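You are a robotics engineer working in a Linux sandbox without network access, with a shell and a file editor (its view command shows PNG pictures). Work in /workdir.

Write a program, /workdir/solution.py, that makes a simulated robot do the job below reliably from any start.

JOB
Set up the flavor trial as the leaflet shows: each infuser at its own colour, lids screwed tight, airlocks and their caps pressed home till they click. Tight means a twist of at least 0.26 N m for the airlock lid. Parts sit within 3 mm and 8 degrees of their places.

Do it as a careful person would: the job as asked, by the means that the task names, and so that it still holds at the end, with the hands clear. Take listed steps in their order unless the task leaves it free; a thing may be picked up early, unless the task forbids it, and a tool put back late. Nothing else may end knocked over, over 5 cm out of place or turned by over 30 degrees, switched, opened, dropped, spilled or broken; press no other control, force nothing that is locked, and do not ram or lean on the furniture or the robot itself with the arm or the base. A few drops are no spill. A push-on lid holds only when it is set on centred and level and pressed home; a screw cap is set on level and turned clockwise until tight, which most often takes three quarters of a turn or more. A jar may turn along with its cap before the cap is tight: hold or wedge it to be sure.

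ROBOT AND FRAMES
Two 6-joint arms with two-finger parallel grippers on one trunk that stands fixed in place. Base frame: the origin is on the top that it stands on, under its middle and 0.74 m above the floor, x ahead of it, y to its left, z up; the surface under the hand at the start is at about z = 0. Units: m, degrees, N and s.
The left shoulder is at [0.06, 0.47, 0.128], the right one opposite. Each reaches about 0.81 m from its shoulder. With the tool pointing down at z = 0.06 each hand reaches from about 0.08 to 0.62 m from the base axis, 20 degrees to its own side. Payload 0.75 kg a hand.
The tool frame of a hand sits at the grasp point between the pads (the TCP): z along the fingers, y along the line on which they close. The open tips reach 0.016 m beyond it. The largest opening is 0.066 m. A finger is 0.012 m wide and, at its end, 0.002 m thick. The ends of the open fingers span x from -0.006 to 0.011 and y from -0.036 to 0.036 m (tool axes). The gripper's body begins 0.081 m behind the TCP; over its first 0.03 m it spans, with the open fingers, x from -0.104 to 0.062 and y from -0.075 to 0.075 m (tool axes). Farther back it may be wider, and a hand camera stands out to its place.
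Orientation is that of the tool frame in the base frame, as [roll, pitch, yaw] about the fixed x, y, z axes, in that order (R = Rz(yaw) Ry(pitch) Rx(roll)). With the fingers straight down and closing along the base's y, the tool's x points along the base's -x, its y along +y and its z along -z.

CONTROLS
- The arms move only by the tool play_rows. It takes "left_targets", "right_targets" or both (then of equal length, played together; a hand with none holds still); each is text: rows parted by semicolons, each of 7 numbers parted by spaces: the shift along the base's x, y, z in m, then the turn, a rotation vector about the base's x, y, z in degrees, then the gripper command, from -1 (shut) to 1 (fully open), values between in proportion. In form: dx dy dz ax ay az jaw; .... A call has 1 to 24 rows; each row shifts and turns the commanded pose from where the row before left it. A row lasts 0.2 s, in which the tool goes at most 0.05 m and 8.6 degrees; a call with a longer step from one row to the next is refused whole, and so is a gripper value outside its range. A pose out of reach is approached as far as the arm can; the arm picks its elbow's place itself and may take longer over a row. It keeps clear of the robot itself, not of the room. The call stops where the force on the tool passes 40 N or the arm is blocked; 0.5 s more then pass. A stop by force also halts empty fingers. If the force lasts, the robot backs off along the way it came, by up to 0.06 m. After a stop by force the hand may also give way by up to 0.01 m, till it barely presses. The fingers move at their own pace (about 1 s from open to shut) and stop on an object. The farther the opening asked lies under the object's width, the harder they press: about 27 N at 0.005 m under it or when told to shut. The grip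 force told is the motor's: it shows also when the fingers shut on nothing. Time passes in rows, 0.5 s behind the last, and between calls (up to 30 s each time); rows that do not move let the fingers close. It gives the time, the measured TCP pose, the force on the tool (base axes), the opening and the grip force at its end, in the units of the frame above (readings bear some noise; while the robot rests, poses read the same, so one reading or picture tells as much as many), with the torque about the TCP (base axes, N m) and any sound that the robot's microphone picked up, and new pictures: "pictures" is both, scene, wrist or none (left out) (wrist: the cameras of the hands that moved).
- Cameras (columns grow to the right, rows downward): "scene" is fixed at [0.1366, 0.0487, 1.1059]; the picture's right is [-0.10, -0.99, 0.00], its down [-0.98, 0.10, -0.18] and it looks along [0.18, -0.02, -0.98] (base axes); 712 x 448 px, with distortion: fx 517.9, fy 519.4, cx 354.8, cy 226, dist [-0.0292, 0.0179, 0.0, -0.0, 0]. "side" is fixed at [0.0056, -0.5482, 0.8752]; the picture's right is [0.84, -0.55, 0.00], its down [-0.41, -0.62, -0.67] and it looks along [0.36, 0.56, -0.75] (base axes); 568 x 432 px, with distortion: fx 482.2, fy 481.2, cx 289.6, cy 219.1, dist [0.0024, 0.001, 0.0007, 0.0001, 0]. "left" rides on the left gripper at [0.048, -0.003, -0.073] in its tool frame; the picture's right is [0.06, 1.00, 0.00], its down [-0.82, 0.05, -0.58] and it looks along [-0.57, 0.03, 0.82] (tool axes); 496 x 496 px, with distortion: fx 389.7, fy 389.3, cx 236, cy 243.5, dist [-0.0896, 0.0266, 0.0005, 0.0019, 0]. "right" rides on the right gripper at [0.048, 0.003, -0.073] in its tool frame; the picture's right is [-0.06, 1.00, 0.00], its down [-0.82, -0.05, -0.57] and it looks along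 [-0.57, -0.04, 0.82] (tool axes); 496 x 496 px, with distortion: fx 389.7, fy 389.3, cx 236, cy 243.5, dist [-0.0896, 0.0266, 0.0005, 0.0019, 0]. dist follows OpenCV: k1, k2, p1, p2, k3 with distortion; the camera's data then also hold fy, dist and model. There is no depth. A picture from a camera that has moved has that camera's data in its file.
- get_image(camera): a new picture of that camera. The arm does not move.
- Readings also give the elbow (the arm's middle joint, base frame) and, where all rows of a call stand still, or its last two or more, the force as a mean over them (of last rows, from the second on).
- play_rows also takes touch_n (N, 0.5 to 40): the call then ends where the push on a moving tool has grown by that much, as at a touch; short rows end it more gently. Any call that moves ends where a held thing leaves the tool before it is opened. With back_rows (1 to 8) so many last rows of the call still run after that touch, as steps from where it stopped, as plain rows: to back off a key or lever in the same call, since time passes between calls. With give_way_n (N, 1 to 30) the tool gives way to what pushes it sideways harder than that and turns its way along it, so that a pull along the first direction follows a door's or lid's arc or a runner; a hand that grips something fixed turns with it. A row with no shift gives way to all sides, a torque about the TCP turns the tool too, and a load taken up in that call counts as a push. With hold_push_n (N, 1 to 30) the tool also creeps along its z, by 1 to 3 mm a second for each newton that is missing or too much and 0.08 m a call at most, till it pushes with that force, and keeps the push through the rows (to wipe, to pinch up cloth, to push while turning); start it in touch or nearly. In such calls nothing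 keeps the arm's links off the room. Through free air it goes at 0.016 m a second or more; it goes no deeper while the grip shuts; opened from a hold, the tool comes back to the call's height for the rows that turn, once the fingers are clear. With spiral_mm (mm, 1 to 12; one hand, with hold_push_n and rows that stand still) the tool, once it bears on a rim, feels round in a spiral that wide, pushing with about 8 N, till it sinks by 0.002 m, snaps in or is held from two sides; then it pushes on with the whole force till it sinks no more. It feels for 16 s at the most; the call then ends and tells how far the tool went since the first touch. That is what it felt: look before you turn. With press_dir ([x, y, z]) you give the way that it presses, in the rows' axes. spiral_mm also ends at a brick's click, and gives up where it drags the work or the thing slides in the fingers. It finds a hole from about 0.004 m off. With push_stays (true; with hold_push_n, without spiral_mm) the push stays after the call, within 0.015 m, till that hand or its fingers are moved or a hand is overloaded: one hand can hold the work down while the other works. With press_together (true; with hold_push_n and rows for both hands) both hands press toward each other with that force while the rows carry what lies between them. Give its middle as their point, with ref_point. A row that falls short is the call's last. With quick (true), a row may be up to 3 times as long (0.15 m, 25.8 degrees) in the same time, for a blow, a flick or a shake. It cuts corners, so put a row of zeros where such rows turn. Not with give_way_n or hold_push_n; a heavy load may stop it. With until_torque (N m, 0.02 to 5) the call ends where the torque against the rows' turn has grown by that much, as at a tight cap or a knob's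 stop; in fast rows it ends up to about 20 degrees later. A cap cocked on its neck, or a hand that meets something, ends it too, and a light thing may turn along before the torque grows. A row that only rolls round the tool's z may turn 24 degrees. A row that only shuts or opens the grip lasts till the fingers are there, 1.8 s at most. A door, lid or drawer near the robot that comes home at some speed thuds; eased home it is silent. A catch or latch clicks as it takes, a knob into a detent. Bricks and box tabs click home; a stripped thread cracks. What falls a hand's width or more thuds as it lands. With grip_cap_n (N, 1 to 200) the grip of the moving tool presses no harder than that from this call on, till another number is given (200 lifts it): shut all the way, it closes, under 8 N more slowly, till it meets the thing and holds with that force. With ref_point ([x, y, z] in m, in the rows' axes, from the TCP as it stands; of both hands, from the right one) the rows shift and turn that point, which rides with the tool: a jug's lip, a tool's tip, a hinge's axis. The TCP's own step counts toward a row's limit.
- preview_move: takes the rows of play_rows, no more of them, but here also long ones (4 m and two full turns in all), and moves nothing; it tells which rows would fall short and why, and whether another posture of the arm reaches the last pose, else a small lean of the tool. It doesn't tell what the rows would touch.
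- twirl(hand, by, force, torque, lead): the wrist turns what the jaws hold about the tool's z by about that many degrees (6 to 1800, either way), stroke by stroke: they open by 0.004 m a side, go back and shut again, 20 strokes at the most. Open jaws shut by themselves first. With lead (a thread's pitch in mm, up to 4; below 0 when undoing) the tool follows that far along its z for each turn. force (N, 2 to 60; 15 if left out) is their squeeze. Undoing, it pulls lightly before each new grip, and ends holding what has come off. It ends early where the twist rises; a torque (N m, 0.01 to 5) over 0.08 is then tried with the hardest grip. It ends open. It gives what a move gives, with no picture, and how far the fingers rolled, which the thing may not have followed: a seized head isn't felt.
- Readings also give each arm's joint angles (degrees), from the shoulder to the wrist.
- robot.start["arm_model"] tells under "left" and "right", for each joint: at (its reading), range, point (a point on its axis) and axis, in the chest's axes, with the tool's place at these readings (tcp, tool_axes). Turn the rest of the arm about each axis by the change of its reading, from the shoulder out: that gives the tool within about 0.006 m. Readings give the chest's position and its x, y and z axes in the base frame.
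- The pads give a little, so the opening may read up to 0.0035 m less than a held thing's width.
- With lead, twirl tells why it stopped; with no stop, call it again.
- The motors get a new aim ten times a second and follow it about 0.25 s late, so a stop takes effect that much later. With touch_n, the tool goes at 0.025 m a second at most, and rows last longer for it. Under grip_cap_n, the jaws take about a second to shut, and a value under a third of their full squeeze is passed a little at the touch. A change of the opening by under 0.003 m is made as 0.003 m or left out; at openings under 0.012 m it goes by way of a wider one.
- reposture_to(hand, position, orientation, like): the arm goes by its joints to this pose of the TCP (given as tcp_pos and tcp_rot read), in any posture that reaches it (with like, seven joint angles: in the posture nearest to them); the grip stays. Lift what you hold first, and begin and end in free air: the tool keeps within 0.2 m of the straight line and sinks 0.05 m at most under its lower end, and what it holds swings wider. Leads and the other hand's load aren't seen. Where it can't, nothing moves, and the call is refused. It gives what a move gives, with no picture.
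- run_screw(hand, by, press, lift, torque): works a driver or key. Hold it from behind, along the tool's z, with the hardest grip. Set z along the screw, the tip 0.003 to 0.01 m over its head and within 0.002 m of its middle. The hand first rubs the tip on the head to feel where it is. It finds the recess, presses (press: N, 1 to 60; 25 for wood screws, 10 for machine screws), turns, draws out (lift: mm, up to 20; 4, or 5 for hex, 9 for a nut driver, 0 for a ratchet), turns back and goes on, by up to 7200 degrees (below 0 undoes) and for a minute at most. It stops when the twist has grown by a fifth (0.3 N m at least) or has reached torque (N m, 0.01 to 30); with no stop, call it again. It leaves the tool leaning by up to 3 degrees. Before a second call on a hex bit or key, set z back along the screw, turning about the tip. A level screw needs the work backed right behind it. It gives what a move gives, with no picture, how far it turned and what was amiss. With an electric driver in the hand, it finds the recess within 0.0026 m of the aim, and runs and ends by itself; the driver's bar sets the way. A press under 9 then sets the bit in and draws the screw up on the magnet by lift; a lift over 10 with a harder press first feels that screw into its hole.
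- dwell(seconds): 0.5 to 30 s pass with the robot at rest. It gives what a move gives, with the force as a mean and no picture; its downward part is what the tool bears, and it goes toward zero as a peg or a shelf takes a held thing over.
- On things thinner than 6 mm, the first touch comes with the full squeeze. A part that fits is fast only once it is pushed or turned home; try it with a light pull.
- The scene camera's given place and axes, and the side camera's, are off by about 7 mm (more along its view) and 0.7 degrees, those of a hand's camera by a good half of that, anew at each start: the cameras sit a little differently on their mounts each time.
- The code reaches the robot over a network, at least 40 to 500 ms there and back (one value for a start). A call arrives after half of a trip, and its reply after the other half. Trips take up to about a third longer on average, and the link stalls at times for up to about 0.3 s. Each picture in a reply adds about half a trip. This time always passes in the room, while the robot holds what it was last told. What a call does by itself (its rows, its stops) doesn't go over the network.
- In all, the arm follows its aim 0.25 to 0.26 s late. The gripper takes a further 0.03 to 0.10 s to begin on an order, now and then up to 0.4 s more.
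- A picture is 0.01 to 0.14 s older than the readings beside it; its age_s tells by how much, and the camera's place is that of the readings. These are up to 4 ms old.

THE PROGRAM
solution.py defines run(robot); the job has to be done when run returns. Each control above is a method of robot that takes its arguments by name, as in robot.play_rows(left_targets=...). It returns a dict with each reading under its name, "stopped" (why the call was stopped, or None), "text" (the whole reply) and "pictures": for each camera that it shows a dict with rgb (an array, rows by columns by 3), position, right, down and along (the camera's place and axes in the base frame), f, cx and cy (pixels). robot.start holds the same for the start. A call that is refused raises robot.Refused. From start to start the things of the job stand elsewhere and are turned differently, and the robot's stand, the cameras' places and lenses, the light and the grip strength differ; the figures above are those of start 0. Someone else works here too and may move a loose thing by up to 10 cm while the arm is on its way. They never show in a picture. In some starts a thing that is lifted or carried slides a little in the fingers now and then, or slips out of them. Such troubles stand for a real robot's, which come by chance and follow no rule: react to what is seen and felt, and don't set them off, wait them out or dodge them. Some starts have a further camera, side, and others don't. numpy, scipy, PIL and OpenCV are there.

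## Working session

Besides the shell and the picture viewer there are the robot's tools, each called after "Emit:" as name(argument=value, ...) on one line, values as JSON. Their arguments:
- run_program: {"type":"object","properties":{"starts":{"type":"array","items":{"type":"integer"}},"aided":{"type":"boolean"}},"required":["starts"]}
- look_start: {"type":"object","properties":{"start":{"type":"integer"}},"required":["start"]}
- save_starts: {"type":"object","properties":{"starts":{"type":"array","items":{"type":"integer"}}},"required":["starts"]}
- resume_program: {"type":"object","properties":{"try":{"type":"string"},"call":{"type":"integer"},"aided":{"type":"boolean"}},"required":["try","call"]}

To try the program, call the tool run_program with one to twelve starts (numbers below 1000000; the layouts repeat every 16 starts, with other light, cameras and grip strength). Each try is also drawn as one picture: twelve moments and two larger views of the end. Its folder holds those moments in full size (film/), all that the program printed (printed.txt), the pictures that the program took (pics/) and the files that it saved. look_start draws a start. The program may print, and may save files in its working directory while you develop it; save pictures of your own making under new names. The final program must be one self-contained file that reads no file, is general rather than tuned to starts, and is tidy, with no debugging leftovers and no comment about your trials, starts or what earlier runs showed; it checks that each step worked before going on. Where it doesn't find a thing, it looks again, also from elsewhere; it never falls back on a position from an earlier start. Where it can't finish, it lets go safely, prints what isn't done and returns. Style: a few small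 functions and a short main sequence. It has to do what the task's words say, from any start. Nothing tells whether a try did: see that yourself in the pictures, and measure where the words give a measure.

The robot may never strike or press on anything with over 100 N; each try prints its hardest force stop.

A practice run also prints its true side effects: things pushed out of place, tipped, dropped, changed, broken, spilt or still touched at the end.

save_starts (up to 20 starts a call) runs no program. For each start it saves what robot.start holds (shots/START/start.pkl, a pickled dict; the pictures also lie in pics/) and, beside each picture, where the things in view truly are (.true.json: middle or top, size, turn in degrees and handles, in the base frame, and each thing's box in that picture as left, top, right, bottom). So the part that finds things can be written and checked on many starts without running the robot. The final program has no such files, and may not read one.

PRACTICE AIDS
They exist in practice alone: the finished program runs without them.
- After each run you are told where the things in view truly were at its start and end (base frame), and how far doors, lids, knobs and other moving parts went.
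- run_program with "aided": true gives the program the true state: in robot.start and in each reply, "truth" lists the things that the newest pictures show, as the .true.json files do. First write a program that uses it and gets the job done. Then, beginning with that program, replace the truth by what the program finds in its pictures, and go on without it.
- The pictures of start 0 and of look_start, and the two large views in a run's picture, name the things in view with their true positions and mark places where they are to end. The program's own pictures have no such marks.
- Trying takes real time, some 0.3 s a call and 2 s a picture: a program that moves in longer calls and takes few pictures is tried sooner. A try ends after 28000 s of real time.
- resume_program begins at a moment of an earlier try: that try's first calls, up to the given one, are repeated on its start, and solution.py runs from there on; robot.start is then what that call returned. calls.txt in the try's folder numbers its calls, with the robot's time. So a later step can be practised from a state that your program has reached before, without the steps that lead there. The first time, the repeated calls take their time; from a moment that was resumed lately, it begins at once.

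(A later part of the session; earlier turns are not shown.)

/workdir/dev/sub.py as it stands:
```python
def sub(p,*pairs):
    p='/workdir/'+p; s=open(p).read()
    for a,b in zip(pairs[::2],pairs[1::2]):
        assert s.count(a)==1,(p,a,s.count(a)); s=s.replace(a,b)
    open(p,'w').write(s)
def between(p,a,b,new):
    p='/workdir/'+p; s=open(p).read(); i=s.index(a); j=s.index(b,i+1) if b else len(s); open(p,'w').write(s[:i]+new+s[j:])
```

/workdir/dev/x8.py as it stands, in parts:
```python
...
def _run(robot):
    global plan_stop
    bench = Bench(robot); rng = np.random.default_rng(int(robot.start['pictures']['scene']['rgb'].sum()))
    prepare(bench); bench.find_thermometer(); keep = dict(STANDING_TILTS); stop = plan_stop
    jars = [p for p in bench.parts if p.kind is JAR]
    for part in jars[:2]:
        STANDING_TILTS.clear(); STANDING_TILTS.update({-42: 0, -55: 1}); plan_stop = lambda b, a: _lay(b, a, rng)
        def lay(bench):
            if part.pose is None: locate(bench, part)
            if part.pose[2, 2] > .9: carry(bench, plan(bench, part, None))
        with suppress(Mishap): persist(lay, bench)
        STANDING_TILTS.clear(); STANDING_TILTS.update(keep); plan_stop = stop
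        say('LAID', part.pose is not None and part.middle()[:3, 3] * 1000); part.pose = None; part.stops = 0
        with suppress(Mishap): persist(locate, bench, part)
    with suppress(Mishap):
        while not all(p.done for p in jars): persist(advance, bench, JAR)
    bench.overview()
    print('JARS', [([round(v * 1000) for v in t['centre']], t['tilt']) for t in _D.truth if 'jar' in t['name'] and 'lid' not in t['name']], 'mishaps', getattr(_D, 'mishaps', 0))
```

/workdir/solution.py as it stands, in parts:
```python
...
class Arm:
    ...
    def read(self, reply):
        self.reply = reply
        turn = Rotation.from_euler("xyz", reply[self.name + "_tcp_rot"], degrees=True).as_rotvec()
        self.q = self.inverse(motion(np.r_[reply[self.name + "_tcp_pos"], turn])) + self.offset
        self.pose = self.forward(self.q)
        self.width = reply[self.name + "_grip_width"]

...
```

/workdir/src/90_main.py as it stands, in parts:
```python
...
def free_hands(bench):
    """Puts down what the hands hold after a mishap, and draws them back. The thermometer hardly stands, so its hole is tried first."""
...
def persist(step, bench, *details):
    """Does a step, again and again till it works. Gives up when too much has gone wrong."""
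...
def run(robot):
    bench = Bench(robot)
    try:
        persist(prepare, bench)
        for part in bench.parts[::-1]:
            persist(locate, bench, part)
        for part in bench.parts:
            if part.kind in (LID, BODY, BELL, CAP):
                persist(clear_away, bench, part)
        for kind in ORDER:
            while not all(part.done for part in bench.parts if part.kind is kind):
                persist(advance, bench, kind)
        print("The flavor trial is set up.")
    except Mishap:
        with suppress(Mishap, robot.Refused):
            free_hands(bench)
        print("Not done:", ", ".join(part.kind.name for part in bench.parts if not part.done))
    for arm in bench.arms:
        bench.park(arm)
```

```bash
cd /workdir && cat dl.sh ff.sh cl.sh build.sh && awk -F'[][]' '$2>=166 && $2<=375' runs/058_start215/dev.txt | cut -c1-190 | head -150
```

```text
#!/bin/bash
awk -v a=$3 -v b=$4 '{n=substr($1,2)+0} n>=a && n<=b' runs/$1_start$2/dev.txt | cut -c1-${5:-200}
#!/bin/bash
# ff.sh RUN START from to [width] : the log without routine lines
./dl.sh $1 $2 $3 $4 ${5:-150} | grep -v "fit refine\|fit accept\|check_holder\|spot -> holder\|<genexpr>\|=== recover\|=== advance"
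#!/bin/bash
# cl.sh RUN START from to
awk -v a=$3 -v b=$4 '$1>=a && $1<=b' runs/$1_start$2/calls.log | cut -c1-${5:-175}
#!/bin/bash
# usage: build.sh [dev files...]  -> solution.py
cd /workdir; cat src/*.py "$@" > solution.py; python3 -m py_compile solution.py && wc -l solution.py
[166]   fit check_seat thermometer 0.56/0.88 moved [ 1.9 -3.7 -0.1] tilt 0.1 | err [-3.8 -3.9 -0.7] tilt 0
[166]   fit check_seat thermometer 0.45/1.00 moved [ 3.9  2.2 -3.8] tilt 5.9 | err [-1.8  2.  -0.4] tilt 0
[166] RESULT ([0.338, -0.133, 0.072], 0)
[166] ROUND 2 [-0.8 -5.9]
[166] === advance thermometer t 244
[166] pick_up thermometer right slot 3 tilt 24 head 70 open 30 cost 1.2 turn True at [ 334.2 -136.9   71.3]
[169]   fit examine thermometer 0.50/0.93 moved [-0.4 -0.1  0.3] tilt 0.1 | err [-4.2 -4.  -0.3] tilt 0
[169]   fit refine rack 0.69/0.56 moved [-0.4 -0.6 -0.1] tilt 0.0
[172]   fit examine thermometer 0.52/0.94 moved [-0.2  0.1  0.1] tilt 0.1 | err [-4.4 -4.  -0.3] tilt 0
[172]   fit examine thermometer 0.34/0.91 moved [-0.1 -0.1  0.1] tilt 179.8 | err [-4.5 -4.1 -0.1] tilt 0
[172]   fit refine rack 0.71/0.56 moved [0.2 0.  0.2] tilt 0.0
[173] reach_in -> [1.3 0.3 1.2] F [ 0.4 -1.   3. ] Mz 0.01 w 29.8 g 0
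[174] pick_up -> thermometer right slot 3 tilt 24 head 70 open 30 cost 1.1 turn True at [ 333.6 -137.    71.7] F [1.8 1.7 2.8] Mz -0.03 w 12.7 g 17 grasp off [1.  0.  7.8]
[177]   fit see_held thermometer 0.47/0.66 moved [ 0.  -0.6  0.7] tilt 0.8 | err [-4.9 -4.3  0.6] tilt 1
[177]   fit see_held thermometer 0.47/0.66 moved [-0.  -0.6  0.7] tilt 0.8 | err [-4.9 -4.4  0.7] tilt 1
[177]   fit see_place holder 0.77/0.13 moved [-1.1 -0.3 -0.3] tilt 0.0 | err [-4.7 -4.4 -0.3] tilt 0
[182] lower -> None s(0.5,-0.2,-0.8) 36(0.2,0.1,-0.8|4) 32(1.0,1.7,2.9|7) 28(1.7,3.6,5.8|10)
[183]   fit see_held thermometer 0.46/0.62 moved [ 0.1 -0.3  0.1] tilt 2.4 | err [-4.4 -4.9  0.1] tilt 3
[183]   fit see_held thermometer 0.44/0.75 moved [ 3.8 13.6 -1.6] tilt 1.0 | err [-0.6  9.  -1.7] tilt 3
[185]   fit see_held thermometer 0.51/0.63 moved [ 0.3 -0.   0.2] tilt 2.7 | err [-4.6 -4.8 -0. ] tilt 3
[185]   fit see_held thermometer 0.51/0.63 moved [0.3 0.  0.2] tilt 2.8 | err [-4.6 -4.8 -0.1] tilt 3
[192] lower -> None s(0.5,-0.6,1.2) s(1.4,1.5,0.7) s(0.7,0.1,0.1) 36(-0.4,-0.2,-0.5|6) 32(0.3,1.4,2.6|8) 28(0.6,2.7,6.0|11)
[193]   fit see_held thermometer 0.46/0.62 moved [-0.1 -0.8  0.1] tilt 2.6 | err [-4.7 -4.9  0.3] tilt 3
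[193]   fit see_held thermometer 0.43/0.74 moved [1.8 8.9 0.8] tilt 4.8 | err [-2.9  4.9  1. ] tilt 3
[195]   fit see_held thermometer 0.46/0.61 moved [-0.  -0.6  0.2] tilt 3.9 | err [-4.  -4.6  0.8] tilt 4
[195]   fit see_held thermometer 0.42/0.73 moved [ 2.2  9.7 -0.2] tilt 2.6 | err [-1.8  5.7  0.4] tilt 4
[203] lower -> None s(-0.2,-0.5,1.4) s(-0.6,3.0,-0.4) s(2.4,0.1,2.1) s(0.4,1.1,1.4) 36(-1.4,0.2,-0.5|4) 32(-0.7,1.5,2.8|8) 28(0.1,3.0,6.1|10)
[204]   fit see_held thermometer 0.45/0.60 moved [-0.2 -0.4 -0.1] tilt 2.5 | err [-4.6 -4.   0.2] tilt 2
[204]   fit see_held thermometer 0.47/0.73 moved [1.8 7.8 1.5] tilt 6.8 | err [-2.6  4.1  1.8] tilt 2
[206]   fit see_held thermometer 0.47/0.59 moved [ 0.1 -0.3 -0.1] tilt 3.7 | err [-4.5 -4.3 -0.3] tilt 4
[206]   fit see_held thermometer 0.46/0.73 moved [2.1 9.4 0.7] tilt 4.2 | err [-2.4  5.4  0.5] tilt 4
[214] lower -> None s(0.0,-0.7,0.0) s(0.6,-0.3,0.5) s(0.9,1.3,1.0) s(1.0,-0.4,0.3) 36(0.5,-0.8,-0.8|5) 32(0.8,0.9,2.6|8) 28(1.7,2.5,6.0|10)
[215]   fit see_held thermometer 0.54/0.59 moved [-0.5 -0.7  0.1] tilt 1.8 | err [-4.2 -4.3  0.3] tilt 2
[215]   fit see_held thermometer 0.48/0.76 moved [ 2.7 10.2 -0.2] tilt 1.2 | err [-1.   6.7 -0. ] tilt 2
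[217]   fit see_held thermometer 0.55/0.57 moved [-0.2 -0.6  0.2] tilt 4.1 | err [-4.3 -4.1  0.1] tilt 4
[217]   fit see_held thermometer 0.45/0.74 moved [ 2.6 10.1 -0.7] tilt 3.2 | err [-1.5  6.6 -0.7] tilt 4
[225] lower -> None s(0.7,-0.3,0.4) s(-0.3,0.7,1.8) s(-0.0,0.6,1.1) s(0.1,1.4,-1.7) 36(-0.9,1.9,-0.7|6) 32(-0.8,3.1,2.6|9) 28(-0.5,3.6,6.0|11)
[226]   fit see_held thermometer 0.52/0.58 moved [-0.7 -0.7  0.2] tilt 0.8 | err [-4.7 -4.2  0.4] tilt 2
[226]   fit see_held thermometer 0.49/0.73 moved [2.3 9.4 0.4] tilt 1.1 | err [-1.7  5.9  0.6] tilt 2
[228]   fit see_held thermometer 0.51/0.58 moved [-0.3 -0.6  0.3] tilt 2.1 | err [-4.7 -4.5  0.6] tilt 3
[228]   fit see_held thermometer 0.47/0.73 moved [2.5 9.8 0. ] tilt 1.0 | err [-1.8  5.8  0.4] tilt 3
[236] lower -> None s(0.5,-1.7,-2.0) s(0.2,1.1,1.3) s(0.7,-1.0,2.2) s(-0.8,0.3,1.0) 36(-1.1,-0.1,-0.2|5) 32(-0.7,1.2,2.7|7) 28(0.2,3.0,6.1|8)
[237]   fit see_held thermometer 0.51/0.56 moved [-0.5 -1.   0.2] tilt 1.0 | err [-4.7 -5.3  0.5] tilt 2
[237]   fit see_held thermometer 0.53/0.72 moved [2.  8.6 0.4] tilt 3.2 | err [-2.1  4.3  0.7] tilt 2
[239]   fit see_held thermometer 0.53/0.56 moved [-0.4 -0.7  0.2] tilt 3.1 | err [-4.6 -5.   0.4] tilt 4
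[239]   fit see_held thermometer 0.55/0.73 moved [1.9 8.7 0.1] tilt 1.1 | err [-2.3  4.5  0.3] tilt 4
[247] lower -> None s(-0.6,-1.2,-0.9) s(1.4,1.1,2.4) s(0.4,0.1,2.3) s(-0.6,0.5,-0.6) 36(-0.9,0.6,-0.5|7) 32(-0.3,2.1,2.8|9) 28(-0.3,3.3,6.2|10)
[248]   fit see_held thermometer 0.52/0.57 moved [-0.1 -0.1  0. ] tilt 2.4 | err [-4.8 -4.7  0.4] tilt 3
[248]   fit see_held thermometer 0.55/0.69 moved [2.3 8.9 0.8] tilt 4.1 | err [-2.5  4.3  1.2] tilt 3
[250]   fit see_held thermometer 0.49/0.66 moved [1.8 6.2 0.4] tilt 1.9 | err [-3.4  1.4  1.1] tilt 4
[250]   fit see_held thermometer 0.56/0.70 moved [2.1 8.9 0.4] tilt 1.9 | err [-3.1  4.   1.1] tilt 4
[258] lower -> None s(-0.7,-2.1,-2.0) s(-0.1,0.7,1.5) s(0.6,1.3,1.3) s(0.9,-0.5,-0.9) 36(-0.0,-0.4,-0.5|6) 32(0.3,1.1,2.7|8) 28(1.5,3.1,6.0|11)
[259]   fit see_held thermometer 0.51/0.76 moved [0.6 3.8 0.1] tilt 1.5 | err [-0.2  8.3  0.4] tilt 9
[259]   fit see_held thermometer 0.51/0.76 moved [0.8 4.4 0.1] tilt 1.0 | err [0.  8.9 0.4] tilt 9
[261]   fit see_held thermometer 0.54/0.75 moved [0.6 3.9 0. ] tilt 0.7 | err [-0.5  8.8 -0.6] tilt 11
[261]   fit see_held thermometer 0.55/0.74 moved [ 0.9  4.5 -0. ] tilt 1.1 | err [-0.3  9.4 -0.6] tilt 11
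[269] lower -> None s(-1.6,-1.0,-1.1) s(1.7,-0.2,1.5) s(1.0,-0.2,2.1) s(0.3,0.6,0.8) 36(-1.2,0.1,-1.1|5) 32(-0.3,1.6,2.1|8) 28(0.6,3.1,5.1|9)
[270]   fit see_held thermometer 0.50/0.72 moved [-1.2 -0.4 -0.1] tilt 1.9 | err [-0.9  8.3 -0.6] tilt 13
[270]   fit see_held thermometer 0.50/0.71 moved [-1.5 -1.  -0.2] tilt 3.1 | err [-1.1  7.7 -0.7] tilt 13
[272]   fit see_held thermometer 0.50/0.68 moved [-1.5 -1.8 -0. ] tilt 4.5 | err [-2.   6.9 -0.5] tilt 15
[272]   fit see_held thermometer 0.50/0.69 moved [-1.4 -1.4 -0.1] tilt 4.5 | err [-1.9  7.3 -0.5] tilt 15
[286] lower -> None s(0.6,0.7,0.6) s(-0.0,0.4,2.6) s(0.0,0.4,-0.6) 36(-0.5,-0.1,-1.9|5) 32(-0.4,0.7,1.0|6) 28(-1.4,-0.1,-2.7|4) 25(-1.0,0.1,-2.0|5) 21(-2.4,-0.1,-2.3|4) 18(-1.5,0.0,-2.4|4) 1
[287]   fit see_held thermometer 0.48/0.65 moved [-0.9 -0.4 -0.8] tilt 6.3 | err [-1.6  8.5 -0.5] tilt 17
[287]   fit see_held thermometer 0.42/0.75 moved [ 1.5  5.7 -1.1] tilt 5.4 | err [ 0.8 14.7 -0.8] tilt 17
[291]   fit check_seat thermometer 0.17/1.00 moved [-2.   2.7  0.2] tilt 3.1
[291]   fit check_seat thermometer 0.22/0.97 moved [-3.6  5.1  0.1] tilt 12.5
[291] !!! MISHAP the thermometer did not stay in its place
[291] === recover
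[297]   fit check_holder holder 0.58/0.43 moved [ 1.9  1.  -0.4] tilt 0.0 | err [-2.7 -4.4 -0.4] tilt 0
[297]   fit check_holder holder 0.58/0.43 moved [ 2.   1.1 -0.5] tilt 0.0 | err [-2.7 -4.2 -0.5] tilt 0
[297] spot -> holder 0.56 [330.   2.]
[297]   fit check_holder holder 0.62/1.00 moved [ 1.1  0.3 -0.6] tilt 0.0 | err [-2.9 -4.7 -0.6] tilt 0
[297] === advance thermometer t 386
[301]   fit refine rack 0.75/1.00 moved [ 1.2 -0.5  0.9] tilt 0.0
[301]   fit find_thermometer thermometer 0.08/1.00 moved [-4.5 -0.6 -0.3] tilt 0.0
[301]   fit find_thermometer thermometer 0.11/1.00 moved [4.1 1.5 0.6] tilt 0.2
[305] spot -> thermometer 0.61 [ 388.2 -246.9] fallen
[308]   fit <genexpr> thermometer 0.49/1.00 moved [-2.9 -3.4 -0.3] tilt 89.7 | err [-4.9 -6.4 -0.3] tilt 90
[308]   fit <genexpr> thermometer 0.49/1.00 moved [-2.9 -3.3 -0.4] tilt 89.7 | err [-4.9 -6.3 -0.4] tilt 90
[308]   fit <genexpr> thermometer 0.49/1.00 moved [-3.  -3.4 -0.1] tilt 89.8 | err [-5.  -6.4 -0.1] tilt 90
[308]   fit inspect thermometer 0.49/1.00 moved [ 0.1  0.  -0.1] tilt 89.7 | err [-4.9 -6.4 -0.2] tilt 90
[308]   fit refine rack 0.77/1.00 moved [-0.6  0.1 -0.1] tilt 0.0
[308]   fit refine lid 0.75/1.00 moved [-5.4 -0.9  0.5] tilt 0.0 | err [-5.4 -4.9  0.5] tilt 0
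[308]   fit refine lid 0.71/0.88 moved [-3.4 -2.  -0.3] tilt 0.0
[308] pick_up thermometer right slot 3 tilt 70 head 74 open 23 cost 16.6 turn False at [ 405.1 -189.4    6.8]
[311]   fit examine thermometer 0.57/0.66 moved [-0.1  1.4 -2.3] tilt 90.5 | err [-5.1 -4.9 -2.6] tilt 90
[311]   fit refine lid 0.75/0.64 moved [0.5 0.6 0.3] tilt 0.1
[317]   fit examine thermometer 0.57/0.67 moved [-0.2  0.4 -1.2] tilt 90.5 | err [-5.3 -4.5 -3.8] tilt 90
[317]   fit examine thermometer 0.47/0.59 moved [-0.1  0.  -0.7] tilt 90.0 | err [-5.4 -4.5 -4.5] tilt 90
[317]   fit refine lid 0.75/0.66 moved [-0.   0.2 -0. ] tilt 0.1
[319] !!! MISHAP the hand has met something
[319] === recover
[325]   fit check_holder holder 0.58/0.43 moved [ 2.   1.  -0.4] tilt 0.0 | err [-2.7 -4.3 -0.4] tilt 0
[325]   fit check_holder holder 0.58/0.43 moved [ 2.   1.1 -0.4] tilt 0.0 | err [-2.7 -4.3 -0.4] tilt 0
[325] spot -> holder 0.56 [330.   2.]
[325]   fit check_holder holder 0.62/1.00 moved [ 1.1  0.3 -0.6] tilt 0.0 | err [-2.9 -4.7 -0.6] tilt 0
[325] === advance thermometer t 445
[325] pick_up thermometer right slot 3 tilt 90 head 70 open 23 cost 19.6 turn False at [ 404.7 -187.5    3.2]
[329]   fit examine thermometer 0.74/0.64 moved [0.8 0.7 2.6] tilt 89.9 | err [-4.5 -3.8 -1.1] tilt 90
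[329]   fit refine rack 0.84/0.65 moved [0.1 0.  0.7] tilt 0.1
[329]   fit refine lid 0.82/0.69 moved [-0.5  0.6  0.5] tilt 0.1
[333]   fit examine thermometer 0.74/0.62 moved [-0.8 -0.8  0.6] tilt 90.9 | err [-5.3 -4.6 -0.5] tilt 90
[333]   fit examine thermometer 0.68/0.55 moved [0.1 0.6 0.4] tilt 88.2 | err [-5.2 -4.1 -0.1] tilt 90
[333]   fit refine rack 0.80/0.74 moved [-0.8 -1.3 -0.7] tilt 0.1
[333]   fit refine lid 0.82/0.59 moved [-0.6 -0.5 -0.4] tilt 0.2
[334] reach_in -> [0.7 0.7 0.2] F [0.1 0.4 7.4] Mz 0.07 w 23.0 g 0
[335] pick_up -> thermometer right slot 3 tilt 91 head 70 open 23 cost 16.6 turn False at [ 404.7 -187.6    6.5] F [-2.8 -1.6  6.8] Mz 0.03 w 12.7 g 18 grasp off [ 3.3  0.  10.2]
[335] set_down thermometer
[339]   fit see_held thermometer 0.67/0.41 moved [-0.2  0.1 -0.1] tilt 1.4 | err [-5.2 -5.2  0.9] tilt 1
[339]   fit see_held thermometer 0.68/0.41 moved [-0.1  0.1 -0.4] tilt 1.7 | err [-5.2 -5.2  0.6] tilt 1
[345] === advance thermometer t 504
[345] pick_up thermometer right slot 3 tilt 16 head 70 open 30 cost 1.6 turn True at [220. -60.  62.]
[349]   fit examine thermometer 0.59/1.00 moved [1.3 2.9 1.8] tilt 0.1 | err [-2.7 -3.1 -0.2] tilt 0
[349]   fit refine cap 0.77/0.83 moved [-1.7  1.8 -0.3] tilt 0.0
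[352]   fit examine thermometer 0.64/1.00 moved [-0.3  0.  -0.1] tilt 0.2 | err [-2.9 -3.1 -0.4] tilt 0
[352]   fit examine thermometer 0.55/1.00 moved [-0.3 -0.8  0.6] tilt 179.7 | err [-3.2 -3.9  0.3] tilt 0
[352]   fit refine cap 0.76/0.95 moved [-0.2  0.3 -0.2] tilt 0.0
[353] reach_in -> [-0.5 -0.7  1.8] F [0.1 0.8 3.5] Mz -0.02 w 29.8 g 0
[354] pick_up -> thermometer right slot 3 tilt 16 head 70 open 30 cost 0.1 turn True at [221.1 -57.1  63.6] F [-0.8 -3.2  1.6] Mz 0.08 w 12.7 g 18 grasp off [2.9 0.  8.2]
[357]   fit see_held thermometer 0.55/0.64 moved [-0.2 -0.8  1.3] tilt 0.3 | err [-5.  -4.4  0.4] tilt 0
[357]   fit see_held thermometer 0.55/0.64 moved [-0.2 -0.9  1.3] tilt 0.3 | err [-5.1 -4.5  0.4] tilt 0
[357]   fit see_place holder 0.78/0.14 moved [ 0.4  0.4 -0.2] tilt 0.0 | err [-4.3 -4.9 -0.2] tilt 0
[368] lower -> None s(-0.1,0.6,0.6) 36(-0.0,0.9,1.1|3) 32(0.1,1.7,0.4|2) 28(-0.0,1.8,1.8|4) 25(0.1,2.0,0.6|4) 21(-0.0,2.1,0.8|4) 18(-0.1,1.9,1.2|3) 14(0.0,1.9,0.9|3) 11(0.1,1.8,1.6|4) 7(-0.1
[369]   fit see_held thermometer 0.53/0.67 moved [ 0.2 -0.   0. ] tilt 1.3 | err [-4.2 -4.5  0.5] tilt 1
[369]   fit see_held thermometer 0.52/0.67 moved [ 0.2  0.  -0. ] tilt 1.3 | err [-4.2 -4.5  0.5] tilt 1
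[373]   fit check_seat thermometer 0.58/1.00 moved [0.3 0.3 0. ] tilt 0.1 | err [-3.7 -4.  -0.2] tilt 0
[373]   fit check_seat thermometer 0.58/1.00 moved [ 0.3  0.2 -3.8] tilt 0.2 | err [-3.8 -4.1 -0. ] tilt 0
[373] RESULT ([0.337, -0.133, 0.072], 0)
```

```bash
cd /workdir && grep -n "MISHAP" runs/057_start*/dev.txt | cut -c1-170
```

```text
runs/057_start215/dev.txt:363:[687] !!! MISHAP the airlock body is not where it was
runs/057_start215/dev.txt:438:[812] !!! MISHAP the hand has met something
runs/057_start215/dev.txt:569:[1042] !!! MISHAP the airlock cap sits askew
runs/057_start216/dev.txt:488:[956] !!! MISHAP the airlock cap sits askew
runs/057_start216/dev.txt:515:[993] !!! MISHAP the airlock cap sits askew
runs/057_start216/dev.txt:695:[1311] !!! MISHAP the thermometer does not go in
runs/057_start216/dev.txt:785:[1497] !!! MISHAP the thermometer does not go in
runs/057_start216/dev.txt:787:[1497] !!! MISHAP the thermometer's place is out of reach
runs/057_start216/dev.txt:789:[1497] !!! MISHAP the thermometer's place is out of reach
runs/057_start216/dev.txt:791:[1497] !!! MISHAP the thermometer's place is out of reach
runs/057_start216/dev.txt:793:[1497] !!! MISHAP the thermometer's place is out of reach
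runs/057_start216/dev.txt:795:[1497] !!! MISHAP the thermometer's place is out of reach
runs/057_start216/dev.txt:797:[1497] !!! MISHAP the thermometer's place is out of reach
runs/057_start219/dev.txt:81:[91] !!! MISHAP the airlock body does not lie as it seemed
runs/057_start219/dev.txt:93:[111] !!! MISHAP the airlock body does not lie as it seemed
runs/057_start219/dev.txt:412:[733] !!! MISHAP the airlock bell does not lie as it seemed
runs/057_start221/dev.txt:104:[148] !!! MISHAP the jar is not where it was
runs/057_start234/dev.txt:139:[215] !!! MISHAP the infuser is not where it was
runs/057_start238/dev.txt:100:[115] !!! MISHAP a part slipped out of the left hand
runs/057_start238/dev.txt:120:[136] !!! MISHAP a part slipped out of the left hand
runs/057_start238/dev.txt:152:[216] !!! MISHAP the jar is not found
runs/057_start238/dev.txt:186:[264] !!! MISHAP a part slipped out of the left hand
runs/057_start238/dev.txt:468:[843] !!! MISHAP the hand has met something
```

```bash
cd /workdir && ./ff.sh 057 216 935 1030 210; echo ------; ./ff.sh 057 215 1020 1075 210
```

```text
[935] lower -> None s(1.7,-0.8,-0.4) s(-0.6,-0.6,-1.8) s(-1.0,-1.5,-1.9) s(-1.7,0.5,-1.9) 176(-1.4,0.1,-0.2|5) 173(-1.3,-0.6,1.0|4) 169(-1.7,-0.4,3.4|7) 166(-1.5,-1.0,5.6|6)
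[936]   fit see_held cap 0.70/0.80 moved [0.2 0.1 0.6] tilt 5.3 | err [ 3.1  1.5 -1.9] tilt 5
[938]   fit see_held cap 0.71/0.76 moved [-0.  -0.4  2.1] tilt 2.3 | err [ 3.4  0.9 -0.9] tilt 6
[948] lower -> None s(0.1,1.1,0.8) s(-1.2,-0.9,1.8) s(-0.9,-0.0,-2.0) s(0.6,0.3,1.9) 176(0.6,0.2,1.9|4) 173(0.1,0.3,0.2|5) 169(0.1,-1.0,3.0|9) 166(0.0,-1.4,4.0|9) 162(-0.1,-1.9,7.3|12)
[949]   fit see_held cap 0.78/0.74 moved [-0.1 -0.6  0.8] tilt 3.6 | err [ 2.7 -0.3 -0.5] tilt 15
[953]   fit check_seat cap 0.72/1.00 moved [-1.2 -1.4 -0.7] tilt 0.7 | err [ 3.2 -0.8 -3.9] tilt 13
[953]   fit check_seat cap 0.72/1.00 moved [-1.6 -1.1 -4.5] tilt 9.5 | err [ 2.9 -0.5 -3.7] tilt 13
[953] press_home airlock cap slot 1
[956]   fit check_seat cap 0.54/1.00 moved [-0.8  1.8  2.1] tilt 0.7 | err [ 3.   1.1 -1.3] tilt 13
[956]   fit check_seat cap 0.74/1.00 moved [-0.9  0.2 -0.1] tilt 14.5 | err [ 2.9 -0.6  0.5] tilt 13
[956] !!! MISHAP the airlock cap sits askew
[962] pick_up airlock cap left slot 1 tilt -24 head 154 open 58 cost 2.9 turn True at [324.9  35.4 176.5]
[966]   fit examine cap 0.73/1.00 moved [-2.6 -0.5 -1.9] tilt 14.5 | err [ 0.3 -1.  -1.4] tilt 13
[970]   fit examine cap 0.75/1.00 moved [ 0.2  0.9 -2. ] tilt 14.5 | err [ 0.5 -0.2 -3.4] tilt 13
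[970]   fit examine cap 0.37/1.00 moved [-0.3 -0.3 -0.5] tilt 165.5 | err [ 0.3 -0.5 -3.9] tilt 13
[971] reach_in -> [ 1.1  0.1 -2.2] F [ 1.1 -2.7  3.2] Mz -0.08 w 57.6 g 0
[972] pick_up -> airlock cap left slot 1 tilt -24 head 154 open 58 cost 2.1 turn True at [322.5  35.8 172.6] F [-3.8  6.6  0.8] Mz -0.08 w 41.2 g 18 grasp off [ 1.5  0.  10.3]
[976]   fit see_held cap 0.74/0.72 moved [0.6 0.4 0.2] tilt 0.1 | err [ 3.7  0.9 -3.7] tilt 7
[976]   fit see_place holder 0.65/0.12 moved [ 0.5  0.3 -0.7] tilt 0.0 | err [ 2.2 -1.4 -0.7] tilt 0
[976]   fit see_place body 0.47/0.80 moved [0.4 1.  0. ] tilt 0.6
[976]   fit see_place body 0.66/1.00 moved [ 0.  -0.   0.1] tilt 0.5
[985] lower -> None s(-2.7,0.8,0.9) s(0.4,-0.7,1.9) s(0.6,1.2,-0.8) s(0.3,-1.3,0.6) 176(0.5,-1.7,0.2|4) 173(0.4,-2.2,0.8|7) 169(-0.2,-2.5,2.3|5) 166(-0.5,-2.7,5.5|9)
[986]   fit see_held cap 0.81/0.72 moved [-0.3 -0.5  0.8] tilt 0.5 | err [ 4.1  0.5 -3.7] tilt 3
[990]   fit check_seat cap 0.69/1.00 moved [-1.  -3.5  0.5] tilt 1.2 | err [ 4.   0.1 -4.5] tilt 22
[990]   fit check_seat cap 0.70/1.00 moved [-1.  -3.6 -2. ] tilt 1.6 | err [ 4.  0. -3.] tilt 22
[990] press_home airlock cap slot 1
[993]   fit check_seat cap 0.45/1.00 moved [-3.  -1.7  2.2] tilt 1.2 | err [ 1.3  0.8 -2.2] tilt 22
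[993]   fit check_seat cap 0.79/1.00 moved [-2.5 -2.9  0.6] tilt 18.8 | err [ 1.8 -0.4  0.2] tilt 22
[993] !!! MISHAP the airlock cap sits askew
[999] pick_up airlock cap left slot 1 tilt -24 head 143 open 58 cost 2.9 turn True at [323.8  32.6 177.2]
[1004]   fit examine cap 0.73/1.00 moved [-2.  -1.  -1.9] tilt 18.8 | err [-0.2 -1.4 -1.7] tilt 22
[1010]   fit examine cap 0.75/1.00 moved [0.5 0.1 2.8] tilt 18.8 | err [ 0.3 -1.3  1.1] tilt 22
[1010]   fit examine cap 0.34/1.00 moved [ 0.5 -1.8  0.3] tilt 161.2 | err [ 0.8 -3.1  1.3] tilt 22
[1011] reach_in -> [ 0.8 -1.3 -1.3] F [ 0.7 -2.3  3.9] Mz 0.01 w 58.0 g 0
[1012] pick_up -> airlock cap left slot 1 tilt -24 head 143 open 58 cost 2.1 turn True at [322.3  31.7 178.1] F [  3.8 -10.1   8.5] Mz -0.09 w 40.8 g 19 grasp off [3.1 0.  8.1]
[1016]   fit see_held cap 0.73/0.72 moved [ 0.2  0.5 -3.5] tilt 0.7 | err [ 3.2  0.7 -2.5] tilt 5
[1016]   fit see_place holder 0.63/0.10 moved [-0.3  0.9 -0.9] tilt 0.0 | err [ 1.9 -0.6 -0.9] tilt 0
[1016]   fit see_place body 0.47/0.79 moved [0.3 0.8 0.2] tilt 0.6
[1016]   fit see_place body 0.64/1.00 moved [-0.  -0.   0.1] tilt 0.5
[1022] lower -> None s(-0.9,1.2,2.6) s(0.0,-0.4,0.7) 176(-0.5,0.4,-1.8|4) 173(-0.4,0.2,-1.1|4) 169(-0.8,0.3,-1.0|4)
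[1023]   fit see_held cap 0.78/0.72 moved [-0.6 -0.5  1.3] tilt 0.5 | err [ 3.4 -0.  -1.2] tilt 5
[1027]   fit check_seat cap 0.67/1.00 moved [ 0.8 -0.7 -0.8] tilt 0.4 | err [ 4.5 -0.5 -2.8] tilt 0
[1027]   fit check_seat cap 0.69/1.00 moved [ 0.3 -0.7 -5.1] tilt 2.1 | err [ 4.  -0.4 -3.1] tilt 0
[1027] press_home airlock cap slot 1
------
[1020]   fit examine cap 0.75/1.00 moved [-0.1  0.  -0.7] tilt 0.2
[1020]   fit examine cap 0.45/1.00 moved [0.6 0.4 5. ] tilt 179.8
[1021] reach_in -> [-0.5  0.7  0.4] F [ 0.4 -1.3  3.2] Mz -0.04 w 58.3 g 0
[1022] pick_up -> airlock cap left slot 1 tilt -12 head -150 open 58 cost 1.3 turn True at [245.8 180.1   7.8] F [ 0.9 -4.1  5.3] Mz -0.02 w 41.0 g 18 grasp off [3.7 0.  9. ]
[1026]   fit see_held cap 0.76/0.77 moved [-0.2  0.5 -0.9] tilt 3.0
[1026]   fit see_place holder 0.66/0.08 moved [ 2.3  0.8 -0.2] tilt 0.0 | err [-0.9 -3.8 -0.2] tilt 0
[1026]   fit see_place body 0.49/0.87 moved [-1.9  0.5  1.6] tilt 0.3 | err [-2.3 -2.3  1.4] tilt 0
[1026]   fit see_place body 0.57/0.92 moved [-0.1  0.   0.6] tilt 0.5 | err [-2.4 -2.3  2. ] tilt 0
[1034] lower -> None s(0.9,0.2,-1.5) s(-0.5,1.7,5.0) s(-1.2,0.2,-1.6) s(-1.4,-0.5,-0.3) 176(-1.8,-1.4,0.7|4) 173(-1.5,-1.9,2.4|7) 169(-0.5,-3.3,4.7|9)
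[1035]   fit see_held cap 0.76/0.78 moved [-0.4  0.8 -2.2] tilt 0.8
[1039]   fit check_seat cap 0.61/1.00 moved [-0.4 -4.3  1.2] tilt 1.5
[1039]   fit check_seat cap 0.72/1.00 moved [-0.3 -4.3  0.9] tilt 5.1
[1039] press_home airlock cap slot 1
[1042]   fit check_seat cap 0.30/1.00 moved [-2.  -7.4 -0.5] tilt 2.7
[1042]   fit check_seat cap 0.65/1.00 moved [-2.7 -5.7 -0. ] tilt 17.1
[1042] !!! MISHAP the airlock cap sits askew
[1048] pick_up airlock cap left slot 1 tilt -24 head 143 open 58 cost 2.9 turn True at [333.   20.6 176.6]
[1053]   fit examine cap 0.68/1.00 moved [-1.5  1.4 -0.5] tilt 17.1
[1056]   fit examine cap 0.71/1.00 moved [ 0.   0.4 -0.2] tilt 17.1
[1056]   fit examine cap 0.37/1.00 moved [ 0.4  0.6 -2.7] tilt 162.9
[1058] reach_in -> [-0.6  0.7 -0.2] F [-4.2  9.2 -2. ] Mz 0.01 w 57.6 g 0
[1059] pick_up -> airlock cap left slot 1 tilt -24 head 143 open 58 cost 2.2 turn True at [331.5  22.3 175.9] F [-3.8  9.5  0.4] Mz -0.09 w 40.8 g 18 grasp off [3.3 0.  8.3]
[1063]   fit see_held cap 0.76/0.72 moved [0.1 1.  1.5] tilt 0.1
[1063]   fit see_place holder 0.65/0.18 moved [ 0.4 -0.6 -0.4] tilt 0.0 | err [-0.5 -4.3 -0.4] tilt 0
[1063]   fit see_place body 0.46/0.79 moved [-1.5  0.7  0.6] tilt 0.7 | err [-1.7 -2.6  0.2] tilt 0
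[1063]   fit see_place body 0.62/0.97 moved [-0.  -0.1  0.3] tilt 0.6 | err [-1.7 -2.6  0.5] tilt 0
[1070] lower -> None s(0.9,0.2,2.0) s(-0.4,-1.4,3.9) s(-0.5,0.0,-0.1) 176(-1.1,0.1,-1.0|3) 173(-1.4,0.4,-2.3|4) 169(-1.2,-0.1,-1.7|5)
[1071]   fit see_held cap 0.79/0.72 moved [-0.4 -0.2 -1.5] tilt 0.4
[1075]   fit check_seat cap 0.69/1.00 moved [ 0.5 -0.4  0.4] tilt 0.3
[1075]   fit check_seat cap 0.76/1.00 moved [ 0.3 -0.5 -0.5] tilt 1.2
[1075] press_home airlock cap slot 1
```

```bash
cd /workdir && rm -rf old/src_058 && cp -r src old/src_058 && python3 - <<'E'
exec(open('/workdir/dev/sub.py').read())
sub('src/90_main.py', """        with suppress(Mishap, robot.Refused):
            free_hands(bench)
""", """        with suppress(Mishap):
            persist(free_hands, bench)
""")
E
./build.sh && grep -n "truth\|open(\|print(" solution.py && python3 -m pyflakes solution.py 2>&1 | head
```

```text
1499 solution.py
1477:            print("Trying again:", mishap)
1493:        print("The flavor trial is set up.")
1497:        print("Not done:", ", ".join(part.kind.name for part in bench.parts if not part.done))
python3.13: No module named pyflakes
```

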